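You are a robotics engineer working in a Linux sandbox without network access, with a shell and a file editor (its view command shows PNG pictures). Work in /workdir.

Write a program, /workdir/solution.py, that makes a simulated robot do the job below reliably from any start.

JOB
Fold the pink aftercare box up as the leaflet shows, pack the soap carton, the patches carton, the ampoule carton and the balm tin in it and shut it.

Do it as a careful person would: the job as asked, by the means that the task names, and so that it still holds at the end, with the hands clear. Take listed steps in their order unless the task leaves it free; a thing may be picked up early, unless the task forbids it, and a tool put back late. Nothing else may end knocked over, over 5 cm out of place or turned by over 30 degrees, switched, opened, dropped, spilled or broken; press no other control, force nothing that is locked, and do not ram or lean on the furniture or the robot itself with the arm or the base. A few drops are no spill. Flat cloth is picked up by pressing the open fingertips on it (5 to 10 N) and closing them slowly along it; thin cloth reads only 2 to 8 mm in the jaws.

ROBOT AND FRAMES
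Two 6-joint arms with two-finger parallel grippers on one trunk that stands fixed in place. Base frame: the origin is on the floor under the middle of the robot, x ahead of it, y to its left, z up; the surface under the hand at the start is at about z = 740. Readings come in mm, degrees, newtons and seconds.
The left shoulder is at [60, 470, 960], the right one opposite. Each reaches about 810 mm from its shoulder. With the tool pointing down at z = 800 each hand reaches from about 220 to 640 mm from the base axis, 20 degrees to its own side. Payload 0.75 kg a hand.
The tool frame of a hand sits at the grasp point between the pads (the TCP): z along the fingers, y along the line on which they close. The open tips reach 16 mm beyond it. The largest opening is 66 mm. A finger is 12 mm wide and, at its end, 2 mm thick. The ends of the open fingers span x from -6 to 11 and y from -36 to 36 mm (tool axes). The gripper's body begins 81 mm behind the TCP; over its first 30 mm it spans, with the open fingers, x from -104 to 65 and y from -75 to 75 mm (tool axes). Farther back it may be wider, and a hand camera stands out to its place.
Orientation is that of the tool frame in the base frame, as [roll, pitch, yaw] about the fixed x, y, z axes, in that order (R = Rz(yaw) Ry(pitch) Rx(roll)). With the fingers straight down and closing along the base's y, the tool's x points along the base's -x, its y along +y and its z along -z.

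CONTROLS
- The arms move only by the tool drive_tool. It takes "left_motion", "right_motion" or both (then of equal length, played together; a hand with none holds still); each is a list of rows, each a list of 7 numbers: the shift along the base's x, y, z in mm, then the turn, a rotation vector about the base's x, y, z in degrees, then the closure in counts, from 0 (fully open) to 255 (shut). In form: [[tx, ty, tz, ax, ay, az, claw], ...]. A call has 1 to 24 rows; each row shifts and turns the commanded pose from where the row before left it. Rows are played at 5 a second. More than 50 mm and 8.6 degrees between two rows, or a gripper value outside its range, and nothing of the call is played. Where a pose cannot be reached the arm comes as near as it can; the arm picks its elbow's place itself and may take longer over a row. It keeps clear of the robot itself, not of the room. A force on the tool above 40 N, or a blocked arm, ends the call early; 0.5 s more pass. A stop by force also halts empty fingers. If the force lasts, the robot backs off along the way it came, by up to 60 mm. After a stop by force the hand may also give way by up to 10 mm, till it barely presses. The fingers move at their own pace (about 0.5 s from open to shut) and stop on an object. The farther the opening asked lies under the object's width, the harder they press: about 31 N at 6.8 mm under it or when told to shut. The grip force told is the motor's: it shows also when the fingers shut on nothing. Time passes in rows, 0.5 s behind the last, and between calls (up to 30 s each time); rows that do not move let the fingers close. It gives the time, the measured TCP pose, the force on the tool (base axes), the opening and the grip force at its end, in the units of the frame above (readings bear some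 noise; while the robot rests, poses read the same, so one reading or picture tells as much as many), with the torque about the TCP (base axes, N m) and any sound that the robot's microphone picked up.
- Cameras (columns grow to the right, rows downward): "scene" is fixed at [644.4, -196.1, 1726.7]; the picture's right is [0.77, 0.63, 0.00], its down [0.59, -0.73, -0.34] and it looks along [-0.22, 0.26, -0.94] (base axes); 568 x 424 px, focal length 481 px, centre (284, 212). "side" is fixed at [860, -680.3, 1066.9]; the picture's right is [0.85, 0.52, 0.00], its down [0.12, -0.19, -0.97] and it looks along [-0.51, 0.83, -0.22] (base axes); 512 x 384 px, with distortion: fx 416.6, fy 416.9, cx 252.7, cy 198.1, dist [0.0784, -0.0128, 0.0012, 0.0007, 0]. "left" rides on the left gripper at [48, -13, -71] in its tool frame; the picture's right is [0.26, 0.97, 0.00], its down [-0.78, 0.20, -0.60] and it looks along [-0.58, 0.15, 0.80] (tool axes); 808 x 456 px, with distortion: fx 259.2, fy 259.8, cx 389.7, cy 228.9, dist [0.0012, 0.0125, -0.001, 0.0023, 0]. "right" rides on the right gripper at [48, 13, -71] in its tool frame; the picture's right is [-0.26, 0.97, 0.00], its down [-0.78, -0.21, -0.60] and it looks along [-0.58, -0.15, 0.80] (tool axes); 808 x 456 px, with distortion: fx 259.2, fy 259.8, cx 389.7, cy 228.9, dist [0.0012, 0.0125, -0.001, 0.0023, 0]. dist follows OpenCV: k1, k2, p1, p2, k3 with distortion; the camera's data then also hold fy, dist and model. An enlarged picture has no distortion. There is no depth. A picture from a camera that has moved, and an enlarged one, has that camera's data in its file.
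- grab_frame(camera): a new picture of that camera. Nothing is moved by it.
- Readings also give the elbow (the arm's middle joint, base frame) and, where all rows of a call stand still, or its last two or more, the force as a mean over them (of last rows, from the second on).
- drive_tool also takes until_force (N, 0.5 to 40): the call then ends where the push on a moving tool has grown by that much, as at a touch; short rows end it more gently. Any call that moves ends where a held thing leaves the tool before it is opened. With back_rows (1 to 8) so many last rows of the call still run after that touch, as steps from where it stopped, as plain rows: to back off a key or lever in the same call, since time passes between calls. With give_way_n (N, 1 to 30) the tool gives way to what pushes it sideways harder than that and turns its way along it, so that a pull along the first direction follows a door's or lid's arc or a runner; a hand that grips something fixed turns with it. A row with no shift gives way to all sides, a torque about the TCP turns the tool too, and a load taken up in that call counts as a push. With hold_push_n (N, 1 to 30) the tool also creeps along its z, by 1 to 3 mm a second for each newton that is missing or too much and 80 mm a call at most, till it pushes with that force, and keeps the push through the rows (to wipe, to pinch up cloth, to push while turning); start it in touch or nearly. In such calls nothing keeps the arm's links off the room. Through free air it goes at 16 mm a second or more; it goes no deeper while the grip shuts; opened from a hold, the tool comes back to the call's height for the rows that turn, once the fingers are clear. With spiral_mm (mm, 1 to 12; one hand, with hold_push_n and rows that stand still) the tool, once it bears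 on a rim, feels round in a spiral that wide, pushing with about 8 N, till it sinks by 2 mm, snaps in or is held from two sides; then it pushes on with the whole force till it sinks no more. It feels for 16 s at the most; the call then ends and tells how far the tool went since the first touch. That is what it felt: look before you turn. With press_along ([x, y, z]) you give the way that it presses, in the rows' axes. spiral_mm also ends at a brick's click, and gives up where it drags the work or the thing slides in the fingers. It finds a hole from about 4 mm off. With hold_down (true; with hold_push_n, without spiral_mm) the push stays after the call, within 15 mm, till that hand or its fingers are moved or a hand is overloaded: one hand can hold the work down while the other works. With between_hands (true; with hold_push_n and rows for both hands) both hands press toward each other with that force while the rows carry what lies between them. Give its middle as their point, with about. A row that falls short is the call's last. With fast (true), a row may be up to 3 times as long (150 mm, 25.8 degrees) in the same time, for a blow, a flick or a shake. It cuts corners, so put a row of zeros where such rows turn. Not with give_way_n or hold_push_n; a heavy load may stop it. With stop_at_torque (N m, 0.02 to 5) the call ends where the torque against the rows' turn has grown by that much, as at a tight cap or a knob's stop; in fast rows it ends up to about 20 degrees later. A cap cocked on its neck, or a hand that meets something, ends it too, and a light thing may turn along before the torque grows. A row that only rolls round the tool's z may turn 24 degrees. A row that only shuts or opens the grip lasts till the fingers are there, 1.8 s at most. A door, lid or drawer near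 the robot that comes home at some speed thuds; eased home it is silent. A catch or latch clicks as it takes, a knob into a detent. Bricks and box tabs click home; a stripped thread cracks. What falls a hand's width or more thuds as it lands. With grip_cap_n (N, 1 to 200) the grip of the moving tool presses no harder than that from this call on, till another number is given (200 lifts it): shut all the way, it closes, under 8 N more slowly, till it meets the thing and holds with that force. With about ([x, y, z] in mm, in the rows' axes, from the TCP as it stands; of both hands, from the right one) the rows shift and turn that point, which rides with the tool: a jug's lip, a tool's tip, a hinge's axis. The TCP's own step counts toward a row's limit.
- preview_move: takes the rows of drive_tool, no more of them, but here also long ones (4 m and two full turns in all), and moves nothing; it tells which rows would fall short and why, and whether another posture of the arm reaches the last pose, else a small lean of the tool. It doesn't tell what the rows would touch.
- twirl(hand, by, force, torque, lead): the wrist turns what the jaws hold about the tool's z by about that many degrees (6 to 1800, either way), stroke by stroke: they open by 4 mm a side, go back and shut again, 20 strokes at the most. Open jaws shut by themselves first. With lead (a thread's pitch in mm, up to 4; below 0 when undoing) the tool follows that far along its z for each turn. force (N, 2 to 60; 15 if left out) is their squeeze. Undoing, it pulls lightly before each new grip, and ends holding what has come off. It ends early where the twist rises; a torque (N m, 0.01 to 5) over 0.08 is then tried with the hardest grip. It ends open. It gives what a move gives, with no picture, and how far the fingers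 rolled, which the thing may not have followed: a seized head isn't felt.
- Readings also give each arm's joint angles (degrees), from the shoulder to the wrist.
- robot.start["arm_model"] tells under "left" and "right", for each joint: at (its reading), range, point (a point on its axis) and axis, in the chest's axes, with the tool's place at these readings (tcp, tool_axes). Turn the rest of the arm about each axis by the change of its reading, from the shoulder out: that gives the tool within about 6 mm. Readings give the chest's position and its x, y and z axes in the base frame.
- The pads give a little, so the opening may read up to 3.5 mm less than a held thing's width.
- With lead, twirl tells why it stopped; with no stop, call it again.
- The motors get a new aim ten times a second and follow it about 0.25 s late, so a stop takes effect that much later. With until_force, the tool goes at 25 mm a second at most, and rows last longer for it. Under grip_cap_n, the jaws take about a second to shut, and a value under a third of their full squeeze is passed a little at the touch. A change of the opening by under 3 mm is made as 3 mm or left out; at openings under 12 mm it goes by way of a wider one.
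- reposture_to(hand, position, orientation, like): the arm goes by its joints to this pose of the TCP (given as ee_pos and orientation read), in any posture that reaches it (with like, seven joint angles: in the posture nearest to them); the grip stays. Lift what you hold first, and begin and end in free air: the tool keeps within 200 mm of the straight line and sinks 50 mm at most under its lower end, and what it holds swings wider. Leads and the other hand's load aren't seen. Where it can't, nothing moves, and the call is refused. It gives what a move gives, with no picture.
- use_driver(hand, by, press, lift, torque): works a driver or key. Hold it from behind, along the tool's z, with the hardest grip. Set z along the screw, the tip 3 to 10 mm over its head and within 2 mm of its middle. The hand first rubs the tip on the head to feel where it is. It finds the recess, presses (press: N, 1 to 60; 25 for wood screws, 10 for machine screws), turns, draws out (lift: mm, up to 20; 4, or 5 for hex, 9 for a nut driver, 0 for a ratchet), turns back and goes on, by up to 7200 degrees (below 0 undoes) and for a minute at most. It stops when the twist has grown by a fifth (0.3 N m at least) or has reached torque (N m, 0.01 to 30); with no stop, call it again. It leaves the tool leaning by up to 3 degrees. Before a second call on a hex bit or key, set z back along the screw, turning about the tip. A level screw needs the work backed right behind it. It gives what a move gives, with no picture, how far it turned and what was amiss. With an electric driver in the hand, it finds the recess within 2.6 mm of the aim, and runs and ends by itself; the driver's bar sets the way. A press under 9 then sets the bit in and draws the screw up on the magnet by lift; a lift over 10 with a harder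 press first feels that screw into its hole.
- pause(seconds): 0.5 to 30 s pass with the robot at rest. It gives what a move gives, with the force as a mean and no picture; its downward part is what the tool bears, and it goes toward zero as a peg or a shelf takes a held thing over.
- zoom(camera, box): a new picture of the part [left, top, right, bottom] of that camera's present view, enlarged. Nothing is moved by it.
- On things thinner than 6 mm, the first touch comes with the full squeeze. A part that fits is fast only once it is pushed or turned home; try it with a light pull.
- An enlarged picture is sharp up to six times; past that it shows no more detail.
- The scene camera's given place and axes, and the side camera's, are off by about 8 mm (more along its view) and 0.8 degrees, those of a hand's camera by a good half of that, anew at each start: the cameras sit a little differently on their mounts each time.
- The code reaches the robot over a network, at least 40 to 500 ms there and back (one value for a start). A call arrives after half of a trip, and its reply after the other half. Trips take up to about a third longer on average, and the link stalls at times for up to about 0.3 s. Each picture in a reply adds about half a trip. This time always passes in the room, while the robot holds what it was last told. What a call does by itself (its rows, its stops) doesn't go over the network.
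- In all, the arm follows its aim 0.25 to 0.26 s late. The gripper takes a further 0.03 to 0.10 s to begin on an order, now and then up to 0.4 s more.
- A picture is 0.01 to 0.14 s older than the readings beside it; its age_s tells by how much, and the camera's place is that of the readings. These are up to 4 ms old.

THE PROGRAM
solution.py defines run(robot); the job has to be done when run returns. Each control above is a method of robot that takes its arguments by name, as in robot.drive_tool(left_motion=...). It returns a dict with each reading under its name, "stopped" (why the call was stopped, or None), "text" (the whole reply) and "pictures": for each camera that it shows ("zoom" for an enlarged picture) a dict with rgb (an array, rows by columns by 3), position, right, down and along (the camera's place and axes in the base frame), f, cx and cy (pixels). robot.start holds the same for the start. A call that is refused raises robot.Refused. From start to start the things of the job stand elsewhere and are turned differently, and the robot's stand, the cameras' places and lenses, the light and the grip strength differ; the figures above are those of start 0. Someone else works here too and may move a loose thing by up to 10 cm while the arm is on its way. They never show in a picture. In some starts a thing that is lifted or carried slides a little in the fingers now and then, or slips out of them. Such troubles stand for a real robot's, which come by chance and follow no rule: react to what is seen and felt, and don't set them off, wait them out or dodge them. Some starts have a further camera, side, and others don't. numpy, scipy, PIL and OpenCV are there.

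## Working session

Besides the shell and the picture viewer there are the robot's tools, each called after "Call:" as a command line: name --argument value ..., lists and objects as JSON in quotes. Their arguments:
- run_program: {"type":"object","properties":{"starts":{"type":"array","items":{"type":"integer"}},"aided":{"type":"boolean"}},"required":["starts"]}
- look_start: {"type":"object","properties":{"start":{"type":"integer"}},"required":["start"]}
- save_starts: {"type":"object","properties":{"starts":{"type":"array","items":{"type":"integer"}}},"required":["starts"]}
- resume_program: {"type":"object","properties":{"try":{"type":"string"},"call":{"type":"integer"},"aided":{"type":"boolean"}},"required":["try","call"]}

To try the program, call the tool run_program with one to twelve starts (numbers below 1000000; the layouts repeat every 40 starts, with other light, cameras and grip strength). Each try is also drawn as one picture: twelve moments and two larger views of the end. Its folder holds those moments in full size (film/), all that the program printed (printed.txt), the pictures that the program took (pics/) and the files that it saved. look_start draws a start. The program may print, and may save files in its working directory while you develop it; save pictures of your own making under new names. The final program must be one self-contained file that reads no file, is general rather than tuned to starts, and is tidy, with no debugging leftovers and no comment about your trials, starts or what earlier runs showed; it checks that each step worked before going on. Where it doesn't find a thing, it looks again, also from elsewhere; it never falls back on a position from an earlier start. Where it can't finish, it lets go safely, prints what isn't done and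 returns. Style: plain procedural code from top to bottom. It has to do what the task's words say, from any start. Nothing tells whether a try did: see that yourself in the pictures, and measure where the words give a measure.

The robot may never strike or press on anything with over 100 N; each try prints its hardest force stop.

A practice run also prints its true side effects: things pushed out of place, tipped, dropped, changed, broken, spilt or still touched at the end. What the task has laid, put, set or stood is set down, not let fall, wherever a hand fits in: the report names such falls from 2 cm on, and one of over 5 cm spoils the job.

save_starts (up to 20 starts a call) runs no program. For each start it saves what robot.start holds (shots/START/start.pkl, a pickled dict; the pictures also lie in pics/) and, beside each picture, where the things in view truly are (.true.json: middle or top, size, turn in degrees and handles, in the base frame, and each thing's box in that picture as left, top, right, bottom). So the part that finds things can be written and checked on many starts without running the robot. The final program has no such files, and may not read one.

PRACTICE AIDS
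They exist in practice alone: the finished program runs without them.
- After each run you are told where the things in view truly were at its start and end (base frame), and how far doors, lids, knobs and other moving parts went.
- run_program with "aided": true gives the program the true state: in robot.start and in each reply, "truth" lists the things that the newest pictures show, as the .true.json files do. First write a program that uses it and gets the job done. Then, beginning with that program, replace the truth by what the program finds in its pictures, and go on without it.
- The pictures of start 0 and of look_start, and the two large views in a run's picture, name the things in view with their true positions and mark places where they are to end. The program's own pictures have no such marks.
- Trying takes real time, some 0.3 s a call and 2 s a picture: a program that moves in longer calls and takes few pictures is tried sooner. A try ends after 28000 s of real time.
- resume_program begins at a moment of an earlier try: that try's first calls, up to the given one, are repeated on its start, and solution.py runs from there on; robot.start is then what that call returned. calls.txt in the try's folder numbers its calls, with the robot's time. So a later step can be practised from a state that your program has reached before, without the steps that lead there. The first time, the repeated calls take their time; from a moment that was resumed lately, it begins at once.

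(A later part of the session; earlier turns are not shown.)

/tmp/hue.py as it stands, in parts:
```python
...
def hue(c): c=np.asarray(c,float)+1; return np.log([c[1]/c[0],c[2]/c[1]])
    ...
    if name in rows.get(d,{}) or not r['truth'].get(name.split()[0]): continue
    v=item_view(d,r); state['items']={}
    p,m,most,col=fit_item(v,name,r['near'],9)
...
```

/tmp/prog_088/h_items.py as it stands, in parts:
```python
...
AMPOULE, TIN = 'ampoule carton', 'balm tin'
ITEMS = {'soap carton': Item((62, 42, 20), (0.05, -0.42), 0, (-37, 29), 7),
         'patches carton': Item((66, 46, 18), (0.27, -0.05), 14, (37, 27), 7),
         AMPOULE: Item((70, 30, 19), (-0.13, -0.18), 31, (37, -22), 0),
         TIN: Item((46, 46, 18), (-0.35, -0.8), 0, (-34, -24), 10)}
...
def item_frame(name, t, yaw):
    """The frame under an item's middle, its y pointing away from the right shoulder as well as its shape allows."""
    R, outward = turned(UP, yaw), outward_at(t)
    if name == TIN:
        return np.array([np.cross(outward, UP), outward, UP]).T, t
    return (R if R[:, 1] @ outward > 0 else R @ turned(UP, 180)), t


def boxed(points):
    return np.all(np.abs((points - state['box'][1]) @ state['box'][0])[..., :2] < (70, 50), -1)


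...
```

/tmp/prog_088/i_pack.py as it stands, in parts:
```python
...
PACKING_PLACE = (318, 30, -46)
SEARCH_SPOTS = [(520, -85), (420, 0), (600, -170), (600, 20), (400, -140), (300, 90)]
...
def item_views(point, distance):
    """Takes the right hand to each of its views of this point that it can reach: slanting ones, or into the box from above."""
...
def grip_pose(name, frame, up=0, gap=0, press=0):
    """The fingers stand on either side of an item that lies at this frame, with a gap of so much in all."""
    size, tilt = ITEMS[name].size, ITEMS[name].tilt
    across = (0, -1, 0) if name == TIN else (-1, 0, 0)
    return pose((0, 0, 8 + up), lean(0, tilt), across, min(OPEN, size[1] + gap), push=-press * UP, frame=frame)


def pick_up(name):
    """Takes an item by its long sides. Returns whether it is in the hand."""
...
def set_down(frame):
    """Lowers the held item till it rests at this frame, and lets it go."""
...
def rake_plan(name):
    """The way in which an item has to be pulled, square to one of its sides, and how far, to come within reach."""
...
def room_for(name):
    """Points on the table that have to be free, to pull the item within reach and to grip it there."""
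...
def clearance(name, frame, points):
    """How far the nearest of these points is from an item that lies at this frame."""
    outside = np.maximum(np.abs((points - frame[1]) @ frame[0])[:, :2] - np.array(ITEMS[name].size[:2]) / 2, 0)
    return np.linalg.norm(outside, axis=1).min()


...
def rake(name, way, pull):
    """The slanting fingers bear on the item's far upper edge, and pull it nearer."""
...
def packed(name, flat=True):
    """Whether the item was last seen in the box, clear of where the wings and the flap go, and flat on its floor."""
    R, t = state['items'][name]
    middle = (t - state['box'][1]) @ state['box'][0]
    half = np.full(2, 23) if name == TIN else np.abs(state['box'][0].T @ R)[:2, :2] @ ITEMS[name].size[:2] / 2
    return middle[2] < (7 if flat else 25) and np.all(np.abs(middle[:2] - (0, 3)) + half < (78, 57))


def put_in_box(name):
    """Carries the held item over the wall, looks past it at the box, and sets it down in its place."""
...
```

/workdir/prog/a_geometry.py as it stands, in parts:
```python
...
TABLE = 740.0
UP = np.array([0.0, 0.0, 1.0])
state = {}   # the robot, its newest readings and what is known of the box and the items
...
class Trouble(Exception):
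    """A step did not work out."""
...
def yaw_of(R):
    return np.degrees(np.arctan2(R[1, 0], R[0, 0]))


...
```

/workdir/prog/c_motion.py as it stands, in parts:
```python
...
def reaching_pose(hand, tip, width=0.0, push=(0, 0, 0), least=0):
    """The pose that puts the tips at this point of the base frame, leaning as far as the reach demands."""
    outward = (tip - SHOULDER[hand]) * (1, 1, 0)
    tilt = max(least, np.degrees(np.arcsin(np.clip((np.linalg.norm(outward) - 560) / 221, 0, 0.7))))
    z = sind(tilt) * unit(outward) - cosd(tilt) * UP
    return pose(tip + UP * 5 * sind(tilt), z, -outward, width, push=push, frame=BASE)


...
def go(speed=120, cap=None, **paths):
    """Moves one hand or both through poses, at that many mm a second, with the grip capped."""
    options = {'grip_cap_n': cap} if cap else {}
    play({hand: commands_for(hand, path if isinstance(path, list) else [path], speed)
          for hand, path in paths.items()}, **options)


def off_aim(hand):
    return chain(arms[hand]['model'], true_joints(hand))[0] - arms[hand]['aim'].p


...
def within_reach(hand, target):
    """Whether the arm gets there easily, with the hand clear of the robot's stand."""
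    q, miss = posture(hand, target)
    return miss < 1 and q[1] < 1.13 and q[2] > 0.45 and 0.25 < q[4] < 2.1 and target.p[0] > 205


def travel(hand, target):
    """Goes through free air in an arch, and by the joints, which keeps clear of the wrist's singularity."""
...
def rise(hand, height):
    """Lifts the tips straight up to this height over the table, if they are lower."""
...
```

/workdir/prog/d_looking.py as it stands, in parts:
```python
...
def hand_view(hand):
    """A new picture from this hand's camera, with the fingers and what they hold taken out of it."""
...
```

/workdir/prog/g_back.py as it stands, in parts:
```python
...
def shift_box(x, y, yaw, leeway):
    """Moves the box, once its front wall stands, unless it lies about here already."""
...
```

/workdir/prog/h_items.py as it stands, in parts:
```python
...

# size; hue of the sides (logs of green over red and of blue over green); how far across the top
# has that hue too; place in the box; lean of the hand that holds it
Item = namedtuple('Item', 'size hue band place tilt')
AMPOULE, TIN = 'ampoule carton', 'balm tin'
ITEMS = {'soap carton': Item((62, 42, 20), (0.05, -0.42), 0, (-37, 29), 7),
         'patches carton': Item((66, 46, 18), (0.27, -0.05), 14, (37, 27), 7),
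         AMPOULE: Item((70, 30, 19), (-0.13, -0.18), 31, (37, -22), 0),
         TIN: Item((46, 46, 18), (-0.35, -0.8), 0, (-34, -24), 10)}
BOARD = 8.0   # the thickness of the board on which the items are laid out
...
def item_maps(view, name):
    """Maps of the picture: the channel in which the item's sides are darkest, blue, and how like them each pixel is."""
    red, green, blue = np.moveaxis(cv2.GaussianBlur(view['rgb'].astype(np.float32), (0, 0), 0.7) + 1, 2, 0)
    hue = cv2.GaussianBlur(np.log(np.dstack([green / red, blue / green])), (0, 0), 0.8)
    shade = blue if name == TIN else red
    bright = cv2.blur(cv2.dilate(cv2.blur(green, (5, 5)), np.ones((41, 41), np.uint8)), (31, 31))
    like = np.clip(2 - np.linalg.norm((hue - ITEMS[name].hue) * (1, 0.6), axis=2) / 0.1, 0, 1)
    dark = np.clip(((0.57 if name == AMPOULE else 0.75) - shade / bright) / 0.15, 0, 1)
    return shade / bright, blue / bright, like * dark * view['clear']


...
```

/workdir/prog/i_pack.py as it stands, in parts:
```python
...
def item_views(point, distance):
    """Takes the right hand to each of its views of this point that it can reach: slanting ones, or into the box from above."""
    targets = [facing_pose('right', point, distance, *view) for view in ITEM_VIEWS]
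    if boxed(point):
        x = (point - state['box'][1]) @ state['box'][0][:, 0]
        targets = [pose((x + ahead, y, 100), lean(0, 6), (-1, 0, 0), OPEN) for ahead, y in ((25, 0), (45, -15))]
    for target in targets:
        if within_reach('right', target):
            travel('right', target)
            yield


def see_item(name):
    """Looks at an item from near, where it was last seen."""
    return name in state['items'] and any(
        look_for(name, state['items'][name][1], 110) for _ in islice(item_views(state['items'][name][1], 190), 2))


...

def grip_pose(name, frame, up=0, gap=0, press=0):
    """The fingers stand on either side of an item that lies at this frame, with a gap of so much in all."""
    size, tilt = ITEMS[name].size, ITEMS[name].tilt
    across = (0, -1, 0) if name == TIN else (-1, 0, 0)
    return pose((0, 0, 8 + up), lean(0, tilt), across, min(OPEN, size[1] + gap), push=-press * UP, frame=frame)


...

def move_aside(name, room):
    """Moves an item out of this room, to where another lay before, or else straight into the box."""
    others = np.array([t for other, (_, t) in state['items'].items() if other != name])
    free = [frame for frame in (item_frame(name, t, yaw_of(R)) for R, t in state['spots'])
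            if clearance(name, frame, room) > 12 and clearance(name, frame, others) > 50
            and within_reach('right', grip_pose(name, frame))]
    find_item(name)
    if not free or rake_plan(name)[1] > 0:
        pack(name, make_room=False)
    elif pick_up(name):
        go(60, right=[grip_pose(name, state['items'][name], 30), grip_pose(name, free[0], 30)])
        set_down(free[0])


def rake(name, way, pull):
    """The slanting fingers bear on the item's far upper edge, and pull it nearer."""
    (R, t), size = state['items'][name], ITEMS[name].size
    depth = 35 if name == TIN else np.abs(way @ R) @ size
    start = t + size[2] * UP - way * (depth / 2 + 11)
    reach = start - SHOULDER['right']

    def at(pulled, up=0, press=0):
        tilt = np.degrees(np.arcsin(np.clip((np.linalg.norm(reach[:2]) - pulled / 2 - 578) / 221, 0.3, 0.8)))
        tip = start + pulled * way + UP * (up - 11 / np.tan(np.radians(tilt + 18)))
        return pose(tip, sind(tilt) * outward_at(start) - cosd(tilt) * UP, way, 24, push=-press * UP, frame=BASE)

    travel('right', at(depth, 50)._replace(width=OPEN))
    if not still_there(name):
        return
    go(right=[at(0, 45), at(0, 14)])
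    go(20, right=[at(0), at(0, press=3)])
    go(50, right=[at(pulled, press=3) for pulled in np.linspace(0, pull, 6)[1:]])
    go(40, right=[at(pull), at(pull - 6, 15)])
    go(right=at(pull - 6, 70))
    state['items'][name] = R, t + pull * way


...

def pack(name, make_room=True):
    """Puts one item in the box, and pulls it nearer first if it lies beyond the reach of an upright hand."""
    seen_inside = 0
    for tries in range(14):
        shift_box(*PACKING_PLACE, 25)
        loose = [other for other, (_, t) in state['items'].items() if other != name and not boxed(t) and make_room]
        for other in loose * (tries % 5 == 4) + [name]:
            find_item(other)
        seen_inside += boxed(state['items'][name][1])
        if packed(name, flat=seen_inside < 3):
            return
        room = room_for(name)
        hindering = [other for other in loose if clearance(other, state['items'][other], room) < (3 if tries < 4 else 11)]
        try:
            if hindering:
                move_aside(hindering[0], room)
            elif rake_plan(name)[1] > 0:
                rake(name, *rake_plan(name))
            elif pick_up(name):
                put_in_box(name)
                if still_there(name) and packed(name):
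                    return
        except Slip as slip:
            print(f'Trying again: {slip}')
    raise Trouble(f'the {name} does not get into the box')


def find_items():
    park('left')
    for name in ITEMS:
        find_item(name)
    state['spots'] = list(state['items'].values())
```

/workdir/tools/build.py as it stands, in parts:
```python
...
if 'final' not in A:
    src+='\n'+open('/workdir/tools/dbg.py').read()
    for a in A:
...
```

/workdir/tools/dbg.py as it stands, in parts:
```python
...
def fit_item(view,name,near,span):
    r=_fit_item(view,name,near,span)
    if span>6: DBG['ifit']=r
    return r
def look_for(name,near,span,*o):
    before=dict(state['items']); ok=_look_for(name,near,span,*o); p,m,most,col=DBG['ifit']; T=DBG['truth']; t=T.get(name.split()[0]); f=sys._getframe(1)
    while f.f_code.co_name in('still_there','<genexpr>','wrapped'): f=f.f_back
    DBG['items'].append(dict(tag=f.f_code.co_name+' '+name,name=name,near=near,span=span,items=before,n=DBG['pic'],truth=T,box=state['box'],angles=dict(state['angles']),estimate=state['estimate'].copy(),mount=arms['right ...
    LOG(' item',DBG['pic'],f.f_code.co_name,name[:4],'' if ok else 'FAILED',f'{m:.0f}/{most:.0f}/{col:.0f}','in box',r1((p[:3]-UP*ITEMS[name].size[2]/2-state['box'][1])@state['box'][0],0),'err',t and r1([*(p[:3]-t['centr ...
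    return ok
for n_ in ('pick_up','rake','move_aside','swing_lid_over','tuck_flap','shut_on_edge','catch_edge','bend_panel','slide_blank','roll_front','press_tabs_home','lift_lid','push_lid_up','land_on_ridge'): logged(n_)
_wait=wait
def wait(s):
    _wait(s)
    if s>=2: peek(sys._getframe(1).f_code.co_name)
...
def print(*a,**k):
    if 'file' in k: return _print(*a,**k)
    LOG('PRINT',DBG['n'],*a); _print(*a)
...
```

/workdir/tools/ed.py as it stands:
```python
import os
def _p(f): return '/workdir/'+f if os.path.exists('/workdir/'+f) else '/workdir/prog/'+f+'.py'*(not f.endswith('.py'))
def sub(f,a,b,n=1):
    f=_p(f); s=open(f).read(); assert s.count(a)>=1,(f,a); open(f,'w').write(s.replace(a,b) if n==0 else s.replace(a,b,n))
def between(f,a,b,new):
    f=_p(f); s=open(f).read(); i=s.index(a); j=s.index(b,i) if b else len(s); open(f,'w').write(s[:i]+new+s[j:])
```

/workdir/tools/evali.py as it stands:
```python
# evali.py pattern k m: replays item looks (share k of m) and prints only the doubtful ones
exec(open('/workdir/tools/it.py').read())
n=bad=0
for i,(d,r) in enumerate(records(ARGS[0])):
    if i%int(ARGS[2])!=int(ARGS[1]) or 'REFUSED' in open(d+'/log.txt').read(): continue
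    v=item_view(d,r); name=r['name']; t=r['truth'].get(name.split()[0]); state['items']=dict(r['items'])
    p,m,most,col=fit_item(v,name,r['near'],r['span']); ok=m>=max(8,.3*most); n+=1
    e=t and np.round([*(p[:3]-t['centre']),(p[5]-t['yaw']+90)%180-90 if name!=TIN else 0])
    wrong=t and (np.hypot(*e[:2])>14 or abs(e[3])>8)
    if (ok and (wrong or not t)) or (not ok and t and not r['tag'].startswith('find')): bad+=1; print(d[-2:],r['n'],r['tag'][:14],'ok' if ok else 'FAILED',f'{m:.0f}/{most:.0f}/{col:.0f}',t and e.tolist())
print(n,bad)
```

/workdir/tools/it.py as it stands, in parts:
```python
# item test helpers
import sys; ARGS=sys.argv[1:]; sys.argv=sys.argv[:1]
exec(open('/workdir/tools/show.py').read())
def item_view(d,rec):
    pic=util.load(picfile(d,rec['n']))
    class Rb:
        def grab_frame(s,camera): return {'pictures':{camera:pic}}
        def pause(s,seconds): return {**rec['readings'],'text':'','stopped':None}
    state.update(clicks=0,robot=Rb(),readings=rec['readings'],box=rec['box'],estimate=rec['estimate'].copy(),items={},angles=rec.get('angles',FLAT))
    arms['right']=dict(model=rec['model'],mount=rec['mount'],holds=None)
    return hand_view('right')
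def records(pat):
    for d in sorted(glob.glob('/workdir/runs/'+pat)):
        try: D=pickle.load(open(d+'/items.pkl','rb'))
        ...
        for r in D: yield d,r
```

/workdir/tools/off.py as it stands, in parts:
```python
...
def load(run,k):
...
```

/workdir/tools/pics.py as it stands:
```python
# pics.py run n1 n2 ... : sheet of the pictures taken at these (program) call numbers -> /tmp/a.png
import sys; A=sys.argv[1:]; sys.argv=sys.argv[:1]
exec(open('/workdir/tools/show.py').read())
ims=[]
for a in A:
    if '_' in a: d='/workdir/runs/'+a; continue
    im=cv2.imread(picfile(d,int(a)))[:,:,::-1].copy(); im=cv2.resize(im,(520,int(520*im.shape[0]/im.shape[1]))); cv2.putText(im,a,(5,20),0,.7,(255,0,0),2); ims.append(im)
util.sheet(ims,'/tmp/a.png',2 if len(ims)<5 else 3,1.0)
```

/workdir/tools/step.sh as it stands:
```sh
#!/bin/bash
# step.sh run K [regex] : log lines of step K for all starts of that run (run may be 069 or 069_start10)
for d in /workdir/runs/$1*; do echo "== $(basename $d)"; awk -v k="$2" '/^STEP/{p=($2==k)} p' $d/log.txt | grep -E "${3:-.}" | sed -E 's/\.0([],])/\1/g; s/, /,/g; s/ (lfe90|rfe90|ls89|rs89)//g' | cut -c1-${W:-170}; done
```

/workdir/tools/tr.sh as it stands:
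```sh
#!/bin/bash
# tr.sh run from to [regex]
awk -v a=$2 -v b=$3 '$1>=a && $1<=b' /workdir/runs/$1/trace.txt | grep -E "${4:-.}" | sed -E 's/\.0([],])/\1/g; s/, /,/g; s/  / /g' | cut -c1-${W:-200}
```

```bash
cd /workdir && python - <<'EOF'
s=open('/tmp/hue.py').read()
s=s.replace("    v=item_view(d,r); state['items']={}","    try: v=item_view(d,r)\n    except Exception: continue")
open('/tmp/hue.py','w').write(s)
EOF
timeout 550 python /tmp/hue.py 2>&1 | sed 's/, /,/g;s/0\././g' | tail -45
```

```text
069_start14 pink [-.35,-.04] fing [-.21,-.22] soap [.03,-.43] patc [.23,-.06] ampo [-.17,-.19] balm [-.36,-.72]
069_start15 pink [-.34,-.01] fing [-.21,-.22] soap [.02,-.39] patc [.24,-.04] ampo [-.16,-.15] balm [-.36,-.73]
069_start19 pink [-.36,-.03] fing [-.22,-.23] soap [-.01,-.42] patc [.18,-.05] ampo [-.21,-.18] balm [-.34,-.73]
072_start19 fing [-.23,-.25] soap [-.02,-.43] patc [.19,-.06] ampo [-.2,-.17] balm [-.34,-.76]
073_start19 fing [-.25,-.27] ampo [-.23,-.17] balm [-.39,-.73]
074_start20 pink [-.36,-.05] fing [-.21,-.24] soap [.0,-.44] patc [.19,-.08] ampo [-.19,-.23] balm [-.4,-.76]
074_start23 pink [-.37,-.08] fing [-.25,-.3] soap [-.01,-.5] patc [.2,-.13] ampo [-.2,-.28] balm [-.39,-.75]
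074_start26 pink [-.31,.01] fing [-.14,-.12] soap [.08,-.32] patc [.27,.01] ampo [-.06,-.09] balm [-.3,-.63]
074_start27 pink [-.33,-.05] fing [-.19,-.31] soap [.07,-.47] patc [.26,-.08] ampo [-.14,-.2] balm [-.34,-.79]
074_start28 pink [-.39,-.09] fing [-.25,-.32] soap [-.01,-.5] patc [.19,-.14] ampo [-.25,-.31] balm [-.41,-.83]
074_start29 pink [-.28,-.05] fing [-.24,-.29] soap [.0,-.44] patc [.19,-.07] ampo [-.21,-.25] balm [-.41,-.83]
074_start30 pink [-.25,-.01] fing [-.18,-.19] soap [.05,-.41] patc [.25,-.03] ampo [-.17,-.14] balm [-.35,-.79]
074_start31 pink [-.32,.01] fing [-.15,-.14] soap [.07,-.34] patc [.26,-.01] ampo [-.1,-.16] balm [-.29,-.66]
074_start32 pink [-.33,.01] fing [-.17,-.21] soap [.08,-.38] patc [.29,-.02] ampo [-.12,-.16] balm [-.36,-.74]
081_start33 pink [-.34,-.02] fing [-.18,-.27] soap [.04,-.43] patc [.24,-.05] ampo [-.15,-.18] balm [-.35,-.81]
081_start34 pink [-.39,-.06] fing [-.23,-.23] soap [-.02,-.42] patc [.16,-.07] ampo [-.21,-.21] balm [-.39,-.71]
081_start35 pink [-.34,-.01] fing [-.18,-.19] soap [.07,-.39] patc [.26,-.02] ampo [-.14,-.13] balm [-.33,-.65]
081_start36 pink [-.33,-.04] fing [-.2,-.26] soap [.02,-.46] patc [.24,-.08] ampo [-.18,-.22] balm [-.34,-.78]
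081_start38 pink [-.37,-.05] fing [-.18,-.25] soap [.03,-.42] patc [.23,-.07] ampo [-.15,-.18] balm [-.38,-.76]
081_start39 pink [-.37,-.05] fing [-.23,-.27] soap [.02,-.44] patc [.2,-.07] ampo [-.16,-.2] balm [-.39,-.78]
081_start42 pink [-.27,-.03] fing [-.1,-.26] soap [.13,-.44] patc [.33,-.07] ampo [-.05,-.18] balm [-.29,-.75]
081_start43 pink [-.33,.01] fing [-.17,-.16] soap [.04,-.35] patc [.24,-.03] ampo [-.15,-.14] balm [-.3,-.75]
089_start45 pink [-.33,.01] fing [-.18,-.18] soap [.09,-.35] patc [.27,-.0] ampo [-.14,-.09] balm [-.32,-.7]
089_start46 pink [-.26,-.04] fing [-.23,-.25] soap [.04,-.45] patc [.2,-.09] ampo [-.17,-.2] balm [-.36,-.77]
089_start47 pink [-.35,-.0] fing [-.2,-.2] soap [.03,-.39] patc [.24,-.02] ampo [-.15,-.13] balm [-.31,-.76]
089_start48 pink [-.35,-.02] fing [-.18,-.21] soap [.06,-.38] patc [.23,-.04] ampo [-.13,-.17] balm [-.35,-.68]
089_start49 pink [-.34,-.02] fing [-.18,-.21] soap [.05,-.4] patc [.21,-.04] ampo [-.15,-.16] balm [-.3,-.74]
089_start50 pink [-.32,.03] fing [-.18,-.14] soap [.07,-.36] patc [.27,.02] ampo [-.12,-.11] balm [-.34,-.67]
089_start51 pink [-.33,-.02] fing [-.16,-.22] soap [.08,-.43] patc [.26,-.05] ampo [-.11,-.17] balm [-.34,-.75]
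089_start52 pink [-.37,-.03] fing [-.21,-.21] soap [.01,-.4] patc [.2,-.05] ampo [-.2,-.18] balm [-.38,-.71]
089_start53 pink [-.35,-.06] fing [-.17,-.29] soap [.06,-.45] patc [.25,-.08] ampo [-.13,-.22] balm [-.33,-.84]
089_start54 pink [-.36,-.02] fing [-.24,-.23] soap [.01,-.41] patc [.22,-.05] ampo [-.17,-.15] balm [-.36,-.68]
089_start55 pink [-.43,-.13] fing [-.25,-.35] soap [-.06,-.56] patc [.17,-.15] ampo [-.28,-.32] balm [-.44,-.84]
092_start56 pink [-.35,-.02] fing [-.19,-.21] soap [.05,-.39] patc [.23,-.04] ampo [-.14,-.18] balm [-.37,-.69]
092_start57 pink [-.34,-.03] fing [-.16,-.24] soap [.08,-.41] patc [.27,-.04] ampo [-.1,-.16] balm [-.33,-.67]
092_start58 pink [-.39,-.06] fing [-.23,-.29] soap [-.0,-.45] patc [.21,-.07] ampo [-.19,-.21] balm [-.37,-.79]
092_start59 pink [-.31,.03] fing [-.16,-.17] soap [.1,-.35] patc [.3,.01] ampo [-.1,-.1] balm [-.31,-.65]
092_start60 pink [-.32,.02] fing [-.18,-.16] soap [.07,-.36] patc [.27,.02] ampo [-.12,-.12] balm [-.33,-.72]
092_start61 pink [-.47,-.09] fing [-.33,-.36] soap [-.1,-.51] patc [.12,-.14] ampo [-.33,-.29] balm [-.45,-.75]
092_start62 pink [-.33,-.02] fing [-.16,-.23] soap [.08,-.41] patc [.28,-.06] ampo [-.13,-.19] balm [-.32,-.72]
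092_start63 pink [-.3,-.06] fing [-.18,-.29] soap [.08,-.5] patc [.31,-.09] ampo [-.11,-.25] balm [-.32,-.77]
092_start65 pink [-.38,-.05] fing [-.19,-.26] soap [.03,-.44] patc [.21,-.06] ampo [-.16,-.21] balm [-.32,-.79]
092_start66 pink [-.36,-.05] fing [-.22,-.25] soap [.01,-.46] patc [.21,-.08] ampo [-.16,-.21] balm [-.39,-.76]
092_start67 pink [-.31,-.01] fing [-.18,-.18] soap [.1,-.38] patc [.3,-.01] ampo [-.07,-.12] balm [-.32,-.67]
```

```bash
cd /workdir && python - <<'EOF'
import pickle,numpy as np
rows=pickle.load(open('/tmp/hue.pkl','rb'))
for k in ['soap carton','patches carton','ampoule carton','balm tin']:
    D=np.array([o[k]-o['finger'] for o in rows.values() if k in o]); A=np.array([o[k] for o in rows.values() if k in o]); print(k,D.mean(0).round(3),D.std(0).round(3),np.abs(D-D.mean(0)).max(0).round(2),A.mean(0).round(2),A.std(0).round(3))
EOF
cat > /tmp/e.py <<'EOF'
exec(open('tools/ed.py').read())
sub('h_items',"""# size; hue of the sides (logs of green over red and of blue over green); how far across the top
# has that hue too; place in the box; lean of the hand that holds it""","""# size; hue of the sides (logs of green over red and of blue over green) beyond that of the grey
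# fingers; how far across the top has that hue too; place in the box; lean of the hand that holds it""")
sub('h_items',"(0.05, -0.42)","(0.24, -0.19)"); sub('h_items',"(0.27, -0.05)","(0.45, 0.18)"); sub('h_items',"(-0.13, -0.18)","(0.05, 0.05)"); sub('h_items',"(-0.35, -0.8)","(-0.16, -0.55)")
sub('h_items',"    shade = blue if name == TIN else red\n","""    fingers = cv2.dilate(view['clear'], np.ones((25, 25), np.uint8)) < 0.5
    hue -= np.median(hue[fingers & (green <= np.percentile(green[fingers], 75))], 0)
    shade = blue if name == TIN else red
""")
between('h_items',"def look_for(",None,
'''def has_moved(name, t):
    return name not in state['items'] or np.linalg.norm((state['items'][name][1] - t)[:2]) > 10


def look_for(name, near, span):
    """The frame at which the right hand's camera sees an item, this far round a point, or None."""
    wait(0.5)
    view = hand_view('right')
    fit, match, most, coloured = fit_item(view, name, near, span)
    if match < max(8, 0.3 * most):
        return None
    rivals = [fit_item(view, other, fit[:3], 6) for other in ITEMS if other != name and has_moved(name, fit[:3])]
    if any(rival[1] + rival[3] > match + coloured for rival in rivals):
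        return None
    return item_frame(name, fit[:3] - UP * ITEMS[name].size[2] / 2, fit[5])


def still_there(name):
    """Looks from where the hand is whether an item lies where it was last seen, and refines its place."""
    frame = look_for(name, state['items'][name][1], 42)
    if frame is None or has_moved(name, frame[1]):
        return False
    state['items'][name] = frame
    return True
''')
between('i_pack',"def see_item(","def grip_pose",
'''def see_item(name, near, distance, span, views):
    """Looks for an item this far round a point. A sighting at a new place counts only if it holds from another side."""
    for _ in islice(item_views(near, distance), views):
        known, frame = dict(state['items']), look_for(name, near, span)
        if frame is not None:
            moved = has_moved(name, frame[1])
            state['items'][name] = frame
            if not moved or any(still_there(name) for _ in islice(item_views(frame[1], 190), 1, 3)):
                return True
            state['items'] = known
    return False


def find_item(name):
    """Looks for an item where it was last seen, and then all round."""
    rise('right', 90)
    if name in state['items'] and see_item(name, state['items'][name][1], 190, 110, 2):
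        return
    if not any(see_item(name, np.array([x, y, TABLE]), 300, 170, 1) for x, y in SEARCH_SPOTS):
        raise Trouble(f'the {name} is not to be seen')


''')
sub('i_pack',"for ahead, y in ((25, 0), (45, -15))]","for ahead, y in ((25, 0), (45, -15), (10, -15))]")
between('i_pack',"def move_aside(","def rake(",
'''def loose_items():
    return [name for name, (_, t) in state['items'].items() if not boxed(t)]


def in_the_way(name, points, margin=3):
    """The other loose items that come this close to any of these points."""
    return [other for other in loose_items() if other != name and clearance(other, state['items'][other], points) < margin]


def move_aside(name, room):
    """Moves an item out of this room, to where another lay before, or else straight into the box."""
    others = np.array([t for other, (_, t) in state['items'].items() if other != name])
    free = [frame for frame in (item_frame(name, t, yaw_of(R)) for R, t in state['spots'])
            if clearance(name, frame, room) > 12 and clearance(name, frame, others) > 50
            and within_reach('right', grip_pose(name, frame))]
    if not pick_up(name):
        return
    if free:
        go(60, right=[grip_pose(name, state['items'][name], 30), grip_pose(name, free[0], 30)])
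        set_down(free[0])
    else:
        put_in_box(name)


def shove(name, other):
    """The shut fingers push an item along its length, past another that lies too close beside it."""
    (R, t), half = state['items'][name], ITEMS[name].size[0] / 2
    middle, plans = np.mean([spot for _, spot in state['spots']], 0), []
    for way in (R[:, 0], -R[:, 0]):
        far = max(20, (state['items'][other][1] - t) @ way + ITEMS[other].size[0] / 2 + 25)
        track = np.array([t + along * way for along in np.arange(-half - 30, far + half, 10)])
        plans.append((len(in_the_way(name, track[:3])), len(in_the_way(name, track)),
                      np.linalg.norm(t + far * way - middle), far, way))
    far, way = min(plans, key=lambda plan: plan[:3])[3:]

    def at(along, up=0):
        return reaching_pose('right', t + (along - half - 7) * way + (8 + up) * UP)

    travel('right', at(-10, 60))
    go(70, right=at(-10))
    if off_aim('right')[2] < 4.5:
        go(40, right=at(far))
        state['items'][name] = R, t + far * way
    rise('right', 90)


''')
between('i_pack',"def pack(","def find_items",
'''def make_room(name, other):
    """Gets another item out of the way. Two that hinder each other are pulled nearer together, and then parted."""
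    hindered = in_the_way(other, room_for(other))
    if not hindered and rake_plan(other)[1] == 0:
        move_aside(other, room_for(name))
    elif hindered and rake_plan(name)[1] == 0:
        shove(name, other)
    else:
        pulled = name if hindered and rake_plan(name)[1] > rake_plan(other)[1] else other
        rake(pulled, *rake_plan(pulled))


def pack(name):
    """Puts one item in the box, and pulls it nearer first if it lies beyond the reach of an upright hand."""
    seen_inside = 0
    for tries in range(14):
        shift_box(*PACKING_PLACE, 25)
        for item in [other for other in loose_items() if other != name] + [name]:
            find_item(item)
        seen_inside += boxed(state['items'][name][1])
        if packed(name, flat=seen_inside < 3):
            return
        hindering = in_the_way(name, room_for(name), 3 if tries < 6 else 11)
        try:
            if hindering:
                make_room(name, hindering[0])
            elif rake_plan(name)[1] > 0:
                rake(name, *rake_plan(name))
            elif pick_up(name):
                put_in_box(name)
                if still_there(name) and packed(name):
                    return
        except Slip as slip:
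            print(f'Trying again: {slip}')
    raise Trouble(f'the {name} does not get into the box')


''')
sub('tools/dbg.py',"'' if ok else 'FAILED',f'{m:.0f}/{most","'' if ok is not None else 'FAILED',f'{m:.0f}/{most")
sub('tools/dbg.py',"'pick_up','rake',","'pick_up','shove','rake',")
EOF
python /tmp/e.py; cat tools/dry_extra.py | head -60; (python tools/evali.py '09[2]*' 0 2 > /tmp/e0.txt & python tools/evali.py '09[2]*' 1 2 > /tmp/e1.txt; wait) 2>&1 | tail -5; cat /tmp/e0.txt /tmp/e1.txt | grep -v "^67" | cut -c1-100 | tail -40
```

```text
soap carton [ 0.235 -0.187] [0.019 0.018] [0.05 0.04] [ 0.04 -0.42] [0.045 0.049]
patches carton [0.432 0.178] [0.022 0.023] [0.05 0.05] [ 0.23 -0.05] [0.042 0.04 ]
ampoule carton [0.041 0.051] [0.024 0.026] [0.07 0.07] [-0.16 -0.18] [0.053 0.053]
balm tin [-0.153 -0.506] [0.022 0.04 ] [0.04 0.12] [-0.35 -0.74] [0.038 0.053]
import json
_look=look
def look(hand,doubt=(),still=False):
    for n in EARS:
        if state['angles'][n]==70: state['angles'][n]=80.
    return _look(hand,doubt,still)
WORLD={}
for f in glob.glob('/workdir/shots/%s/pics/*.true.json'%os.environ.get('LAYOUT',5)):
    j=json.load(open(f))
    for t in j if isinstance(j,list) else j.get('things',j):
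        if t['name'] in ITEMS: WORLD[t['name']]=item_frame(t['name'],np.array(t['centre'])-UP*ITEMS[t['name']].size[2]/2,t['yaw'])
def look_for(name,near,span,*o):
    CALLS[0]+=2; state['items'].setdefault(name,WORLD[name]); return True
def tell(n):
    g=globals()[n]
    def f(*a): print('  ',n,*[x for x in a if isinstance(x,(str,int))]); return g(*a)
    globals()[n]=f
tell('rake'); tell('move_aside')
62 745 see_item soap  FAILED 6/15/0 [23.0, 75.0, -2.0, 87.0]
62 819 rake ampoule c FAILED 8/26/11 [-0.0, 4.0, 0.0, 3.0]
62 987 rake ampoule c FAILED 6/14/7 [-9.0, -6.0, -1.0, 36.0]
62 1055 rake ampoule c FAILED 8/26/11 [0.0, 5.0, -0.0, -0.0]
62 1123 rake ampoule c FAILED 8/26/11 [-0.0, 5.0, 0.0, 1.0]
62 1207 rake ampoule c FAILED 6/26/10 [0.0, 3.0, 0.0, 4.0]
62 1214 rake ampoule c FAILED 7/26/11 [0.0, 4.0, -0.0, -0.0]
62 1221 rake ampoule c FAILED 7/26/11 [-0.0, 4.0, -0.0, 0.0]
309 70
56 692 rake patches c FAILED 5/10/0 [52.0, 6.0, -1.0, 88.0]
62 605 pick_up soap c FAILED 7/15/0 [-87.0, -30.0, -1.0, -5.0]
62 702 rake ampoule c FAILED 8/26/12 [0.0, 5.0, 0.0, 0.0]
62 748 see_item soap  FAILED 7/19/1 [16.0, 67.0, 0.0, 88.0]
309 65
```

```bash
cd /workdir && W=200 tools/step.sh 092_start58 15 | cut -c1-150;  W=200 tools/step.sh 092_start66 15 | cut -c1-150
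```

```text
== 092_start58
STEP 15 shut the lid call 766 t 1643
 look 772 hold_front r   84/0.99/1.4 [316,25,-46] err [1,-4,-0] nudge 0.1 
 look 783 shut_lid r   265/0.88/0.6 [345,57,-42] err [1,-3,-1] nudge 0.2 fl=60(49)
 look 787 shut_lid l   181/0.96/0.9 [346,59,-42] err [2,-1,-1] nudge 0.6 bw=39(41) lid=2(-1) fl=50(49)
   ~ swing_lid_over 796 wt80 fw90 iw99 bw90 lid56 fl49 rbe90 lbe90 [349,67,-41,0]
 look 800 swing_lid_over r   150/0.95/0.6 [343,59,-42] err [0,-4,-1] nudge 0.1 bw=91(90) lid=60(61) fl=49(49)
   swing_lid_over 800 ->  
   ~ tuck_flap 812 fl91 bw86 lid75 wt80 iw99 lbe89 rbe89 fw90 rw90 [332,52,-41,0]
   tuck_flap 814 ->  
 look 818 shut_lid l   65/0.96/2.4 [342,51,-40] err [12,3,2] nudge 0.1 bw=49(50) lid=43(43) fl=75(73)
 look 822 shut_lid r   244/0.89/0.5 [330,45,-42] err [0,-3,-0] nudge 0.2 fl=73(73)
 look 826 shut_lid l   115/0.99/1.9 [332,47,-42] err [2,-1,-0] nudge 0.6 bw=53(50) lid=39(43) fl=76(73)
PRINT 833 Could not shut the lid: the lid meets resistance
 look 844 find_box l   182/0.95/1.8 [351,50,-42] err [14,0,1] nudge 0.2 bw=53(50) lid=39(43) fl=79(73)
 look 849 shut_lid r   242/0.91/0.6 [338,48,-43] err [1,-2,-0] nudge 0.2 fl=75(73)
 look 853 shut_lid l   147/0.99/1.9 [339,50,-43] err [2,0,0] nudge 0.8 bw=51(50) lid=42(43) fl=76(73)
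   ~ swing_lid_over 862 wt80 fw90 iw99 bw90 lid55 fl72 rbe90 lbe90 [342,55,-42,0]
 look 866 swing_lid_over r   128/0.97/0.6 [337,48,-43] err [0,-4,-1] nudge 0.1 bw=94(90) lid=51(55) fl=77(72)
   swing_lid_over 866 ->  
   ~ tuck_flap 879 wt80 bw90 lid86 fl94 iw99 fw90 lbe90 rbe90 [325,40,-43,0]
   tuck_flap 881 ->  
 look 885 shut_lid l   90/0.98/2.2 [339,44,-42] err [14,4,1] nudge 0.0 bw=83(87) lid=91(86) fl=85(92)
 look 889 settle_front r   157/0.98/0.5 [325,40,-44] err [0,-0,-1] nudge 0.7 fl=85(92)
   land_on_ridge 892 right -61 -> -60 
   ~ settle_front 895 wt91 fl85 iw90 fw90 lid93 lw91 rw89 [325,40,-43,0]
 look 900 shut_lid l   96/0.99/2.2 [338,42,-42] err [13,3,1] nudge 0.0 wt=80(89) bw=85(88) lid=94(93) fl=85(87)
END call 901 t 1923
   ~ end 902 lbe89 lw91 bw88 lid93 rbe89 wt89 [325,39,-43,0]
== 092_start66
STEP 15 shut the lid call 774 t 1824
 look 779 hold_front r   91/0.99/1.3 [320,29,-46] err [-8,0,0] nudge 0.1 
 look 790 shut_lid r  direct 249/0.86/0.7 [345,59,-42] err [-9,1,0] nudge 0.3 fl=26(47)
 look 794 shut_lid l   185/0.96/0.9 [343,55,-42] err [-11,-3,0] nudge 0.8 bw=40(40) lid=-0(-0) fl=46(47)
   ~ swing_lid_over 803 wt80 fw90 iw99 bw90 lid53 rbe90 lbe90 fl47 [356,60,-42,0]
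 look 807 swing_lid_over r FAILED wide 128/0.62/0.7 [343,55,-42] err [-13,-5,0] nudge 0.0 bw=90(90) lid=48(53) fl=45(47)
PRINT 807 Could not shut the lid: the lid has slipped from under the left hand
 look 817 find_box l   275/0.95/1.0 [330,34,-44] err [-18,-16,-2] nudge 0.4 bw=46(49) lid=31(28) fl=46(47)
 look 823 hold_front r   92/0.98/1.5 [337,48,-42] err [-11,-2,-0] nudge 0.2 
 look 834 shut_lid r  direct 238/0.88/0.7 [348,56,-42] err [-8,1,0] nudge 0.2 fl=48(47)
 look 838 shut_lid l   205/0.97/1.2 [346,52,-42] err [-10,-3,-0] nudge 0.9 bw=47(48) lid=30(28) fl=45(47)
   ~ swing_lid_over 847 wt79 fw90 iw100 bw90 lid49 rbe90 lbe90 fl47 [357,56,-42,0]
 look 851 swing_lid_over r   171/0.90/0.7 [348,57,-42] err [-9,1,0] nudge 0.1 bw=91(90) lid=49(49) fl=47(47)
   swing_lid_over 851 ->  
PRINT 871 Could not shut the lid: the right hand meets resistance
 look 882 find_box l   168/0.94/1.5 [340,47,-43] err [-19,-11,-1] nudge 0.5 bw=50(51) lid=43(44) fl=62(54)
 look 887 shut_lid r   227/0.91/0.8 [350,59,-42] err [-9,1,0] nudge 0.2 fl=56(54)
 look 891 shut_lid l   113/0.97/2.3 [349,55,-42] err [-10,-3,-0] nudge 1.0 bw=50(51) lid=46(44) fl=50(54)
   ~ swing_lid_over 900 wt79 fw90 iw100 bw90 lid57 fl54 rbe90 lbe90 [361,61,-42,0]
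 look 904 swing_lid_over r   157/0.97/0.7 [352,61,-42] err [-9,-1,-0] nudge 0.1 bw=87(83) lid=61(64) fl=52(54)
   swing_lid_over 904 ->  
PRINT 925 Could not shut the lid: the right hand meets resistance
 look 936 find_box l   158/0.92/1.5 [341,52,-44] err [-21,-11,-1] nudge 0.0 bw=48(51) lid=47(44) fl=63(54)
 look 941 shut_lid r   231/0.91/0.8 [353,62,-43] err [-9,-1,0] nudge 0.2 fl=55(54)
 look 945 shut_lid l   114/0.96/2.2 [353,57,-43] err [-9,-6,-0] nudge 0.7 bw=50(51) lid=45(44) fl=78(54)
   ~ swing_lid_over 954 wt79 fw90 iw100 bw90 lid56 rbe90 fl54 lbe90 [364,65,-43,0]
 look 958 swing_lid_over r   135/0.98/0.7 [355,64,-43] err [-10,-1,-0] nudge 0.1 bw=89(83) lid=57(63) fl=78(54)
   swing_lid_over 958 ->  
PRINT 978 Could not shut the lid: the right hand meets resistance
 look 989 find_box l   156/0.97/1.7 [344,53,-45] err [-21,-11,-1] nudge 0.1 bw=48(51) lid=47(44) fl=63(54)
 look 994 shut_lid r   232/0.92/0.8 [356,64,-44] err [-9,-0,0] nudge 0.2 fl=53(54)
 look 998 shut_lid l   113/0.97/2.3 [356,59,-44] err [-9,-5,-0] nudge 0.9 bw=49(51) lid=46(44) fl=50(54)
   ~ swing_lid_over 1007 wt79 fw90 iw100 bw90 lid55 rbe90 fl54 lbe90 [367,66,-44,0]
 look 1011 swing_lid_over r   164/0.93/0.7 [358,66,-44] err [-9,-0,-0] nudge 0.3 bw=85(83) lid=61(61) fl=52(54)
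   swing_lid_over 1011 ->  
   ~ tuck_flap 1023 wt79 iw100 fl84 fw90 bw88 lid95 lbe90 rbe90 [366,64,-45,0]
   tuck_flap 1025 ->  
 look 1029 shut_lid l   65/0.93/1.9 [347,54,-45] err [-19,-10,-0] nudge 0.1 bw=86(88) lid=94(95) fl=85(nan)
 look 1033 settle_front r   152/0.97/0.8 [357,67,-45] err [-9,3,0] nudge 0.6 
   land_on_ridge 1038 right -61 -> -62.0 
   ~ settle_front 1041 wt95 iw86 fw90 fl83 lid95 lw88 rw90 ls90 [366,64,-45,0]
 look 1046 shut_lid l   64/0.93/1.9 [347,54,-45] err [-19,-10,-0] nudge 0.1 wt=79(95) bw=86(88) lid=94(95) fl=85(83)
END call 1047 t 2419
   ~ end 1048 lbe90 lw88 ls90 bw88 lid95 rbe90 wt95 fl83 [366,64,-45,0]
```

```bash
cd /workdir && W=175 tools/tr.sh 092_start66 852 871 | sed 's/ g [0-9.]*//g' | head -14; echo; W=175 tools/tr.sh 092_start66 905 925 | sed 's/ g [0-9.]*//g'| head -14; echo; W=175 tools/tr.sh 092_start66 1012 1024 | sed 's/ g [0-9.]*//g'; echo 58;  W=175 tools/tr.sh 092_start58 801 814 | sed 's/ g [0-9.]*//g'; W=175 tools/tr.sh 092_start58 831 834 | sed 's/ g [0-9.]*//g'; tools/step.sh 092 15 "~ (tuck|swing)" | cut -c1-90 | grep -v == | awk '{o=$2" "; for(i=4;i<=NF;i++) if($i~/^(lid|fl|bw)/) o=o" "$i; printf "%s; ", o}' | sed 's/swing_lid_over/\nS/g; s/tuck_flap/T/g'
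```

```text
852 tuck_flap r [0.6,-27.4,141.7] off [0.7,0.6,5.8] F [-3,9,0] w 44.5/44
853 tuck_flap l [-2.8,48.1,54.3] off [-2.5,-4.9,-1.7] F [5,0,-3] w 46.5/47 r [1.5,-27.4,120.6] off [1.6,-0.6,-4] F [1,-7,2] w 44.6/44
854 tuck_flap l [-3.7,50.2,54.9] off [-3.4,-6.3,-0.7] F [-5,1,6] w 36.9/36 r [1.4,-20.8,116.9] off [1.5,2.7,-1.8] F [3,-14,0] w 44.8/44
855 tuck_flap l [-3.5,50.9,55.7] off [-3.2,-8.9,0.5] F [-6,1,7] w 26.8/26 r [1.6,-15.1,113] off [1.6,3.7,-1.3] F [3,-16,1] w 45.0/44
856 bear_down r [2.6,-20.4,97.7] off [2.7,4.8,3.6] F [-4,10,2] w 45.0/44
857 bear_down r [2.7,-21.5,95.1] off [2.8,3.8,0.9] F [-1,1,3] w 44.8/44
858 bear_down r [2.4,-24.9,83.7] off [2.5,2.6,-1.3] F [-2,9,0] w 45.0/44
859 bear_down r [2.3,-26.4,79.9] off [2.4,3.1,1.5] F [-1,7,-0] w 44.8/44
860 bear_down r [2.2,-26.8,81.1] off [2.2,4.8,9.4] F [0,3,6] w 45.0/44
861 bear_down r [0.9,-28.5,77] off [1,3.1,5.3] F [3,-5,10] w 44.6/44
862 bear_down r [0.9,-28.5,77] off [1,3.1,5.3] F [2,-3,11] w 44.6/44
863 bear_down r [0.9,-28.6,77] off [1,3.1,5.3] F [4,-7,11] w 44.8/44
864 bear_down r [0.9,-28.5,77] off [0.9,3.3,5.3] F [4,-8,12] w 44.8/44
865 bear_down r [0.8,-28.6,77] off [0.9,3.1,5.3] F [3,-6,10] w 44.8/44

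905 tuck_flap r [0.3,-38.2,113.7] off [0.4,-1.7,-4.9] F [-2,3,2] w 43.7/44
906 tuck_flap l [-2.3,49.3,56.3] off [-2.1,-3.7,0.2] F [0,-1,1] w 47.3/47 r [1.2,-36,103.7] off [1.2,-1.8,-4.6] F [3,-12,1] w 43.9/44
907 tuck_flap l [-3.5,49.8,54.5] off [-3.2,-6.6,-1.2] F [-7,-1,3] w 36.3/36 r [1.5,-27,101.9] off [1.4,3.3,-1.8] F [3,-14,1] w 44.1/44
908 tuck_flap l [-3.6,51.2,53.4] off [-3.1,-8.6,-1.7] F [-6,3,4] w 27.0/26 r [2,-22.8,99.8] off [1.9,2.7,-0.5] F [2,-15,1] w 44.3/44
909 bear_down r [2.7,-23.7,90.4] off [2.6,1.7,-3.7] F [-3,3,4] w 44.3/44
910 bear_down r [3.3,-23.6,90.7] off [3.3,3.7,5.7] F [-3,9,1] w 44.3/44
911 bear_down r [2.7,-27.1,83.4] off [2.7,0.4,-1.5] F [2,-5,4] w 44.3/44
912 bear_down r [2.6,-27.9,82.1] off [2.6,1.6,3.7] F [-0,8,1] w 44.3/44
913 bear_down r [2.3,-28.5,81.5] off [2.4,0.9,3.2] F [4,-10,4] w 43.9/44
914 bear_down r [2.4,-28.2,82.8] off [2.4,3.5,11.1] F [1,2,9] w 44.5/44
915 bear_down r [2.4,-28.2,82.9] off [2.5,3.6,11.2] F [3,-3,9] w 44.5/44
916 bear_down r [2.2,-28.2,82.8] off [2.3,3.5,11.1] F [5,-7,10] w 44.3/44
917 bear_down r [1.6,-28.7,81.9] off [1.7,3,10.2] F [2,-1,11] w 44.3/44
918 bear_down r [1.6,-28.7,81.8] off [1.7,3,10.1] F [3,-2,10] w 44.3/44

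1012 tuck_flap r [-0.2,-32.5,125.8] off [-0.1,1.5,2.3] F [-3,12,-0] w 44.1/44
1013 tuck_flap l [-2,48.4,56.4] off [-1.6,-4.6,0.3] F [1,-1,-0] w 46.4/47 r [0.1,-32.3,108.5] off [0.1,-0.3,-4.6] F [1,-7,2] w 44.1/44
1014 tuck_flap l [-2.4,48.5,55.2] off [-1.9,-7.9,-0.4] F [-8,-1,6] w 36.3/36 r [0.9,-25.4,106.5] off [1,2.8,-1.8] F [3,-15,0] w 44.3/44
1015 tuck_flap l [-2,49.9,53.6] off [-1.5,-9.9,-1.5] F [-6,1,5] w 26.6/26 r [1.1,-20.2,103.1] off [1.1,3.4,-1.6] F [4,-17,0] w 44.6/44
1016 bear_down r [2.1,-21.1,95.6] off [2.1,4.3,1.5] F [-5,12,1] w 44.6/44
1017 bear_down r [2.9,-23.5,87.1] off [2.8,3.9,2.1] F [-3,10,0] w 44.6/44
1018 bear_down r [2.3,-25.8,79.2] off [2.3,3.7,0.9] F [-3,9,-0] w 44.5/44
1019 bear_down r [2.2,-28.1,72] off [2.2,3.8,0.3] F [-2,8,-0] w 44.5/44
1020 bear_down r [1.3,-29.8,66.5] off [1.4,4.4,1.7] F [-3,8,-1] w 44.1/44
1021 tuck_flap l [-1.3,56.5,54.3] off [-1,-3.4,-3.7] F [8,1,-5] w 26.0/26 r [0.9,-48.5,47.4] off [1,0.1,-1.4] F [-0,1,8] w 65.9/66
1022 tuck_flap l [-1.3,56.5,54.3] off [-1,-3.4,-3.7] F [7,2,-3] w 26.0/26 r [1,-47.9,47.3] off [1.1,0.6,-1.5] F [-1,3,9] w 65.9/66
1024 tuck_flap l [-1.1,75.7,75.3] off [-0.9,1.1,-1.2] F [-0,-0,-4] w 56.6/57 r [1,-45.8,72.8] off [1,2.8,1.2] F [0,-0,-4] w 65.9/66
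58
801 tuck_flap r [-0.8,-42.1,107] off [-0.8,-0.9,-2.9] F [-1,2,1] w 45.0/44
802 tuck_flap l [-0.8,58.8,52.6] off [-0.8,5.8,-3.4] F [3,2,2] w 47.4/47 r [-1,-39.8,97.1] off [-1.1,-1.3,-2.3] F [2,-13,1] w 45.3/44
803 tuck_flap l [-1.3,59.7,52.5] off [-1.3,3.3,-3.1] F [-4,3,4] w 37.8/36 r [-1.5,-34.1,92.6] off [-1.6,0,-2] F [2,-16,2] w 45.9/44
804 tuck_flap l [-1.8,61.7,52.8] off [-1.8,1.9,-2.2] F [-5,6,5] w 28.2/26 r [-1.7,-29.1,91.7] off [-1.8,-0.3,0.3] F [1,-12,4] w 43.8/44
805 bear_down r [-1.6,-26.9,89.6] off [-1.6,0.5,4.6] F [-3,7,2] w 43.8/44
806 bear_down r [-1.4,-27.1,88.2] off [-1.5,0.3,3.3] F [-1,-4,5] w 43.8/44
807 bear_down r [1.1,-28.4,78.4] off [1.1,1.1,0.1] F [-4,8,-0] w 43.5/44
808 bear_down r [1.4,-30.6,71.6] off [1.3,1.2,-0] F [-3,6,0] w 43.5/44
809 bear_down r [1.2,-32.5,65.2] off [1.2,1.5,0.4] F [-2,4,1] w 43.5/44
810 tuck_flap l [-3.4,58.9,52.5] off [-3.1,-0.9,-5.6] F [3,-0,-3] w 26.7/26 r [0.3,-38.1,69.9] off [0.4,9.7,21] F [2,-6,22] w 66.0/66
811 tuck_flap l [-3.4,58.9,52.5] off [-3.1,-0.9,-5.6] F [3,1,-3] w 26.7/26 r [0.2,-38.1,69.9] off [0.3,9.6,21] F [1,-4,22] w 66.0/66
813 tuck_flap l [-1.5,75.6,73.6] off [-1.4,0.9,-2.8] F [0,-0,-4] w 56.7/57 r [1.5,-45.5,76] off [1.5,2.9,4.3] F [1,2,-3] w 66.0/66
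814 tuck_flap l [-1.5,112.1,184.8] off [-1.4,2.4,-1.6] F [0,-1,-4] w 56.7/57 r [1,-46.8,144.2] off [1,1.6,2.5] F [-0,-1,-3] w 66.0/66
831 swing_lid_over l [-0.5,111.8,78.4] off [-0.5,1,-0.2] F [8,3,-4] w 11.7/12
832 swing_lid_over l [-0.1,73.3,58.9] off [-0.3,7.1,1.9] F [4,7,1] w 12.0/12
833 swing_lid_over l [4.4,61.7,73] off [3.9,12.3,16.5] F [-3,9,12] w 55.8/57 r [-1.7,-72,34.8] off [-1.7,1.1,-3.2] F [1,-6,-2] w 24.3/24
834 ease_off l [8,64.3,75.3] off [3.5,2.6,2.3] F [0,1,-1] w 56.4/56 r [-0.8,-72.5,33.9] off [0.9,-0.5,-0.9] F [-1,3,-4] w 24.3/24

S  bw90 lid59 fl55; T  bw90 fl92 lid88; 
S  bw90 lid56 fl52; T  bw90 fl86 lid94; 
S  bw90 lid56 fl49; T  fl91 bw86 lid75; 
S  bw90 lid55 fl72; T  bw90 lid86 fl94; 
S  bw90 lid55 fl50; T  bw90 lid87 fl93; 
S  bw90 lid56 fl50; T  bw88 fl85 lid95; 
S  bw90 lid57 fl50; T  bw90 fl92 lid89; 
S  bw90 lid58 fl52; T  bw88 fl84 lid95; 
S  bw90 lid57 fl51; T  bw90 fl87 lid94; 
S  bw90 lid53 fl47; 
S  bw90 lid49 fl47; 
S  bw90 lid57 fl54; 
S  bw90 lid56 fl54; 
S  bw90 lid55 fl54; T  fl84 bw88 lid95; 
```

```bash
cd /workdir && python tools/pics.py 092_start66 807 851 904 092_start58 800 812 879
```

```text
(no output)
```

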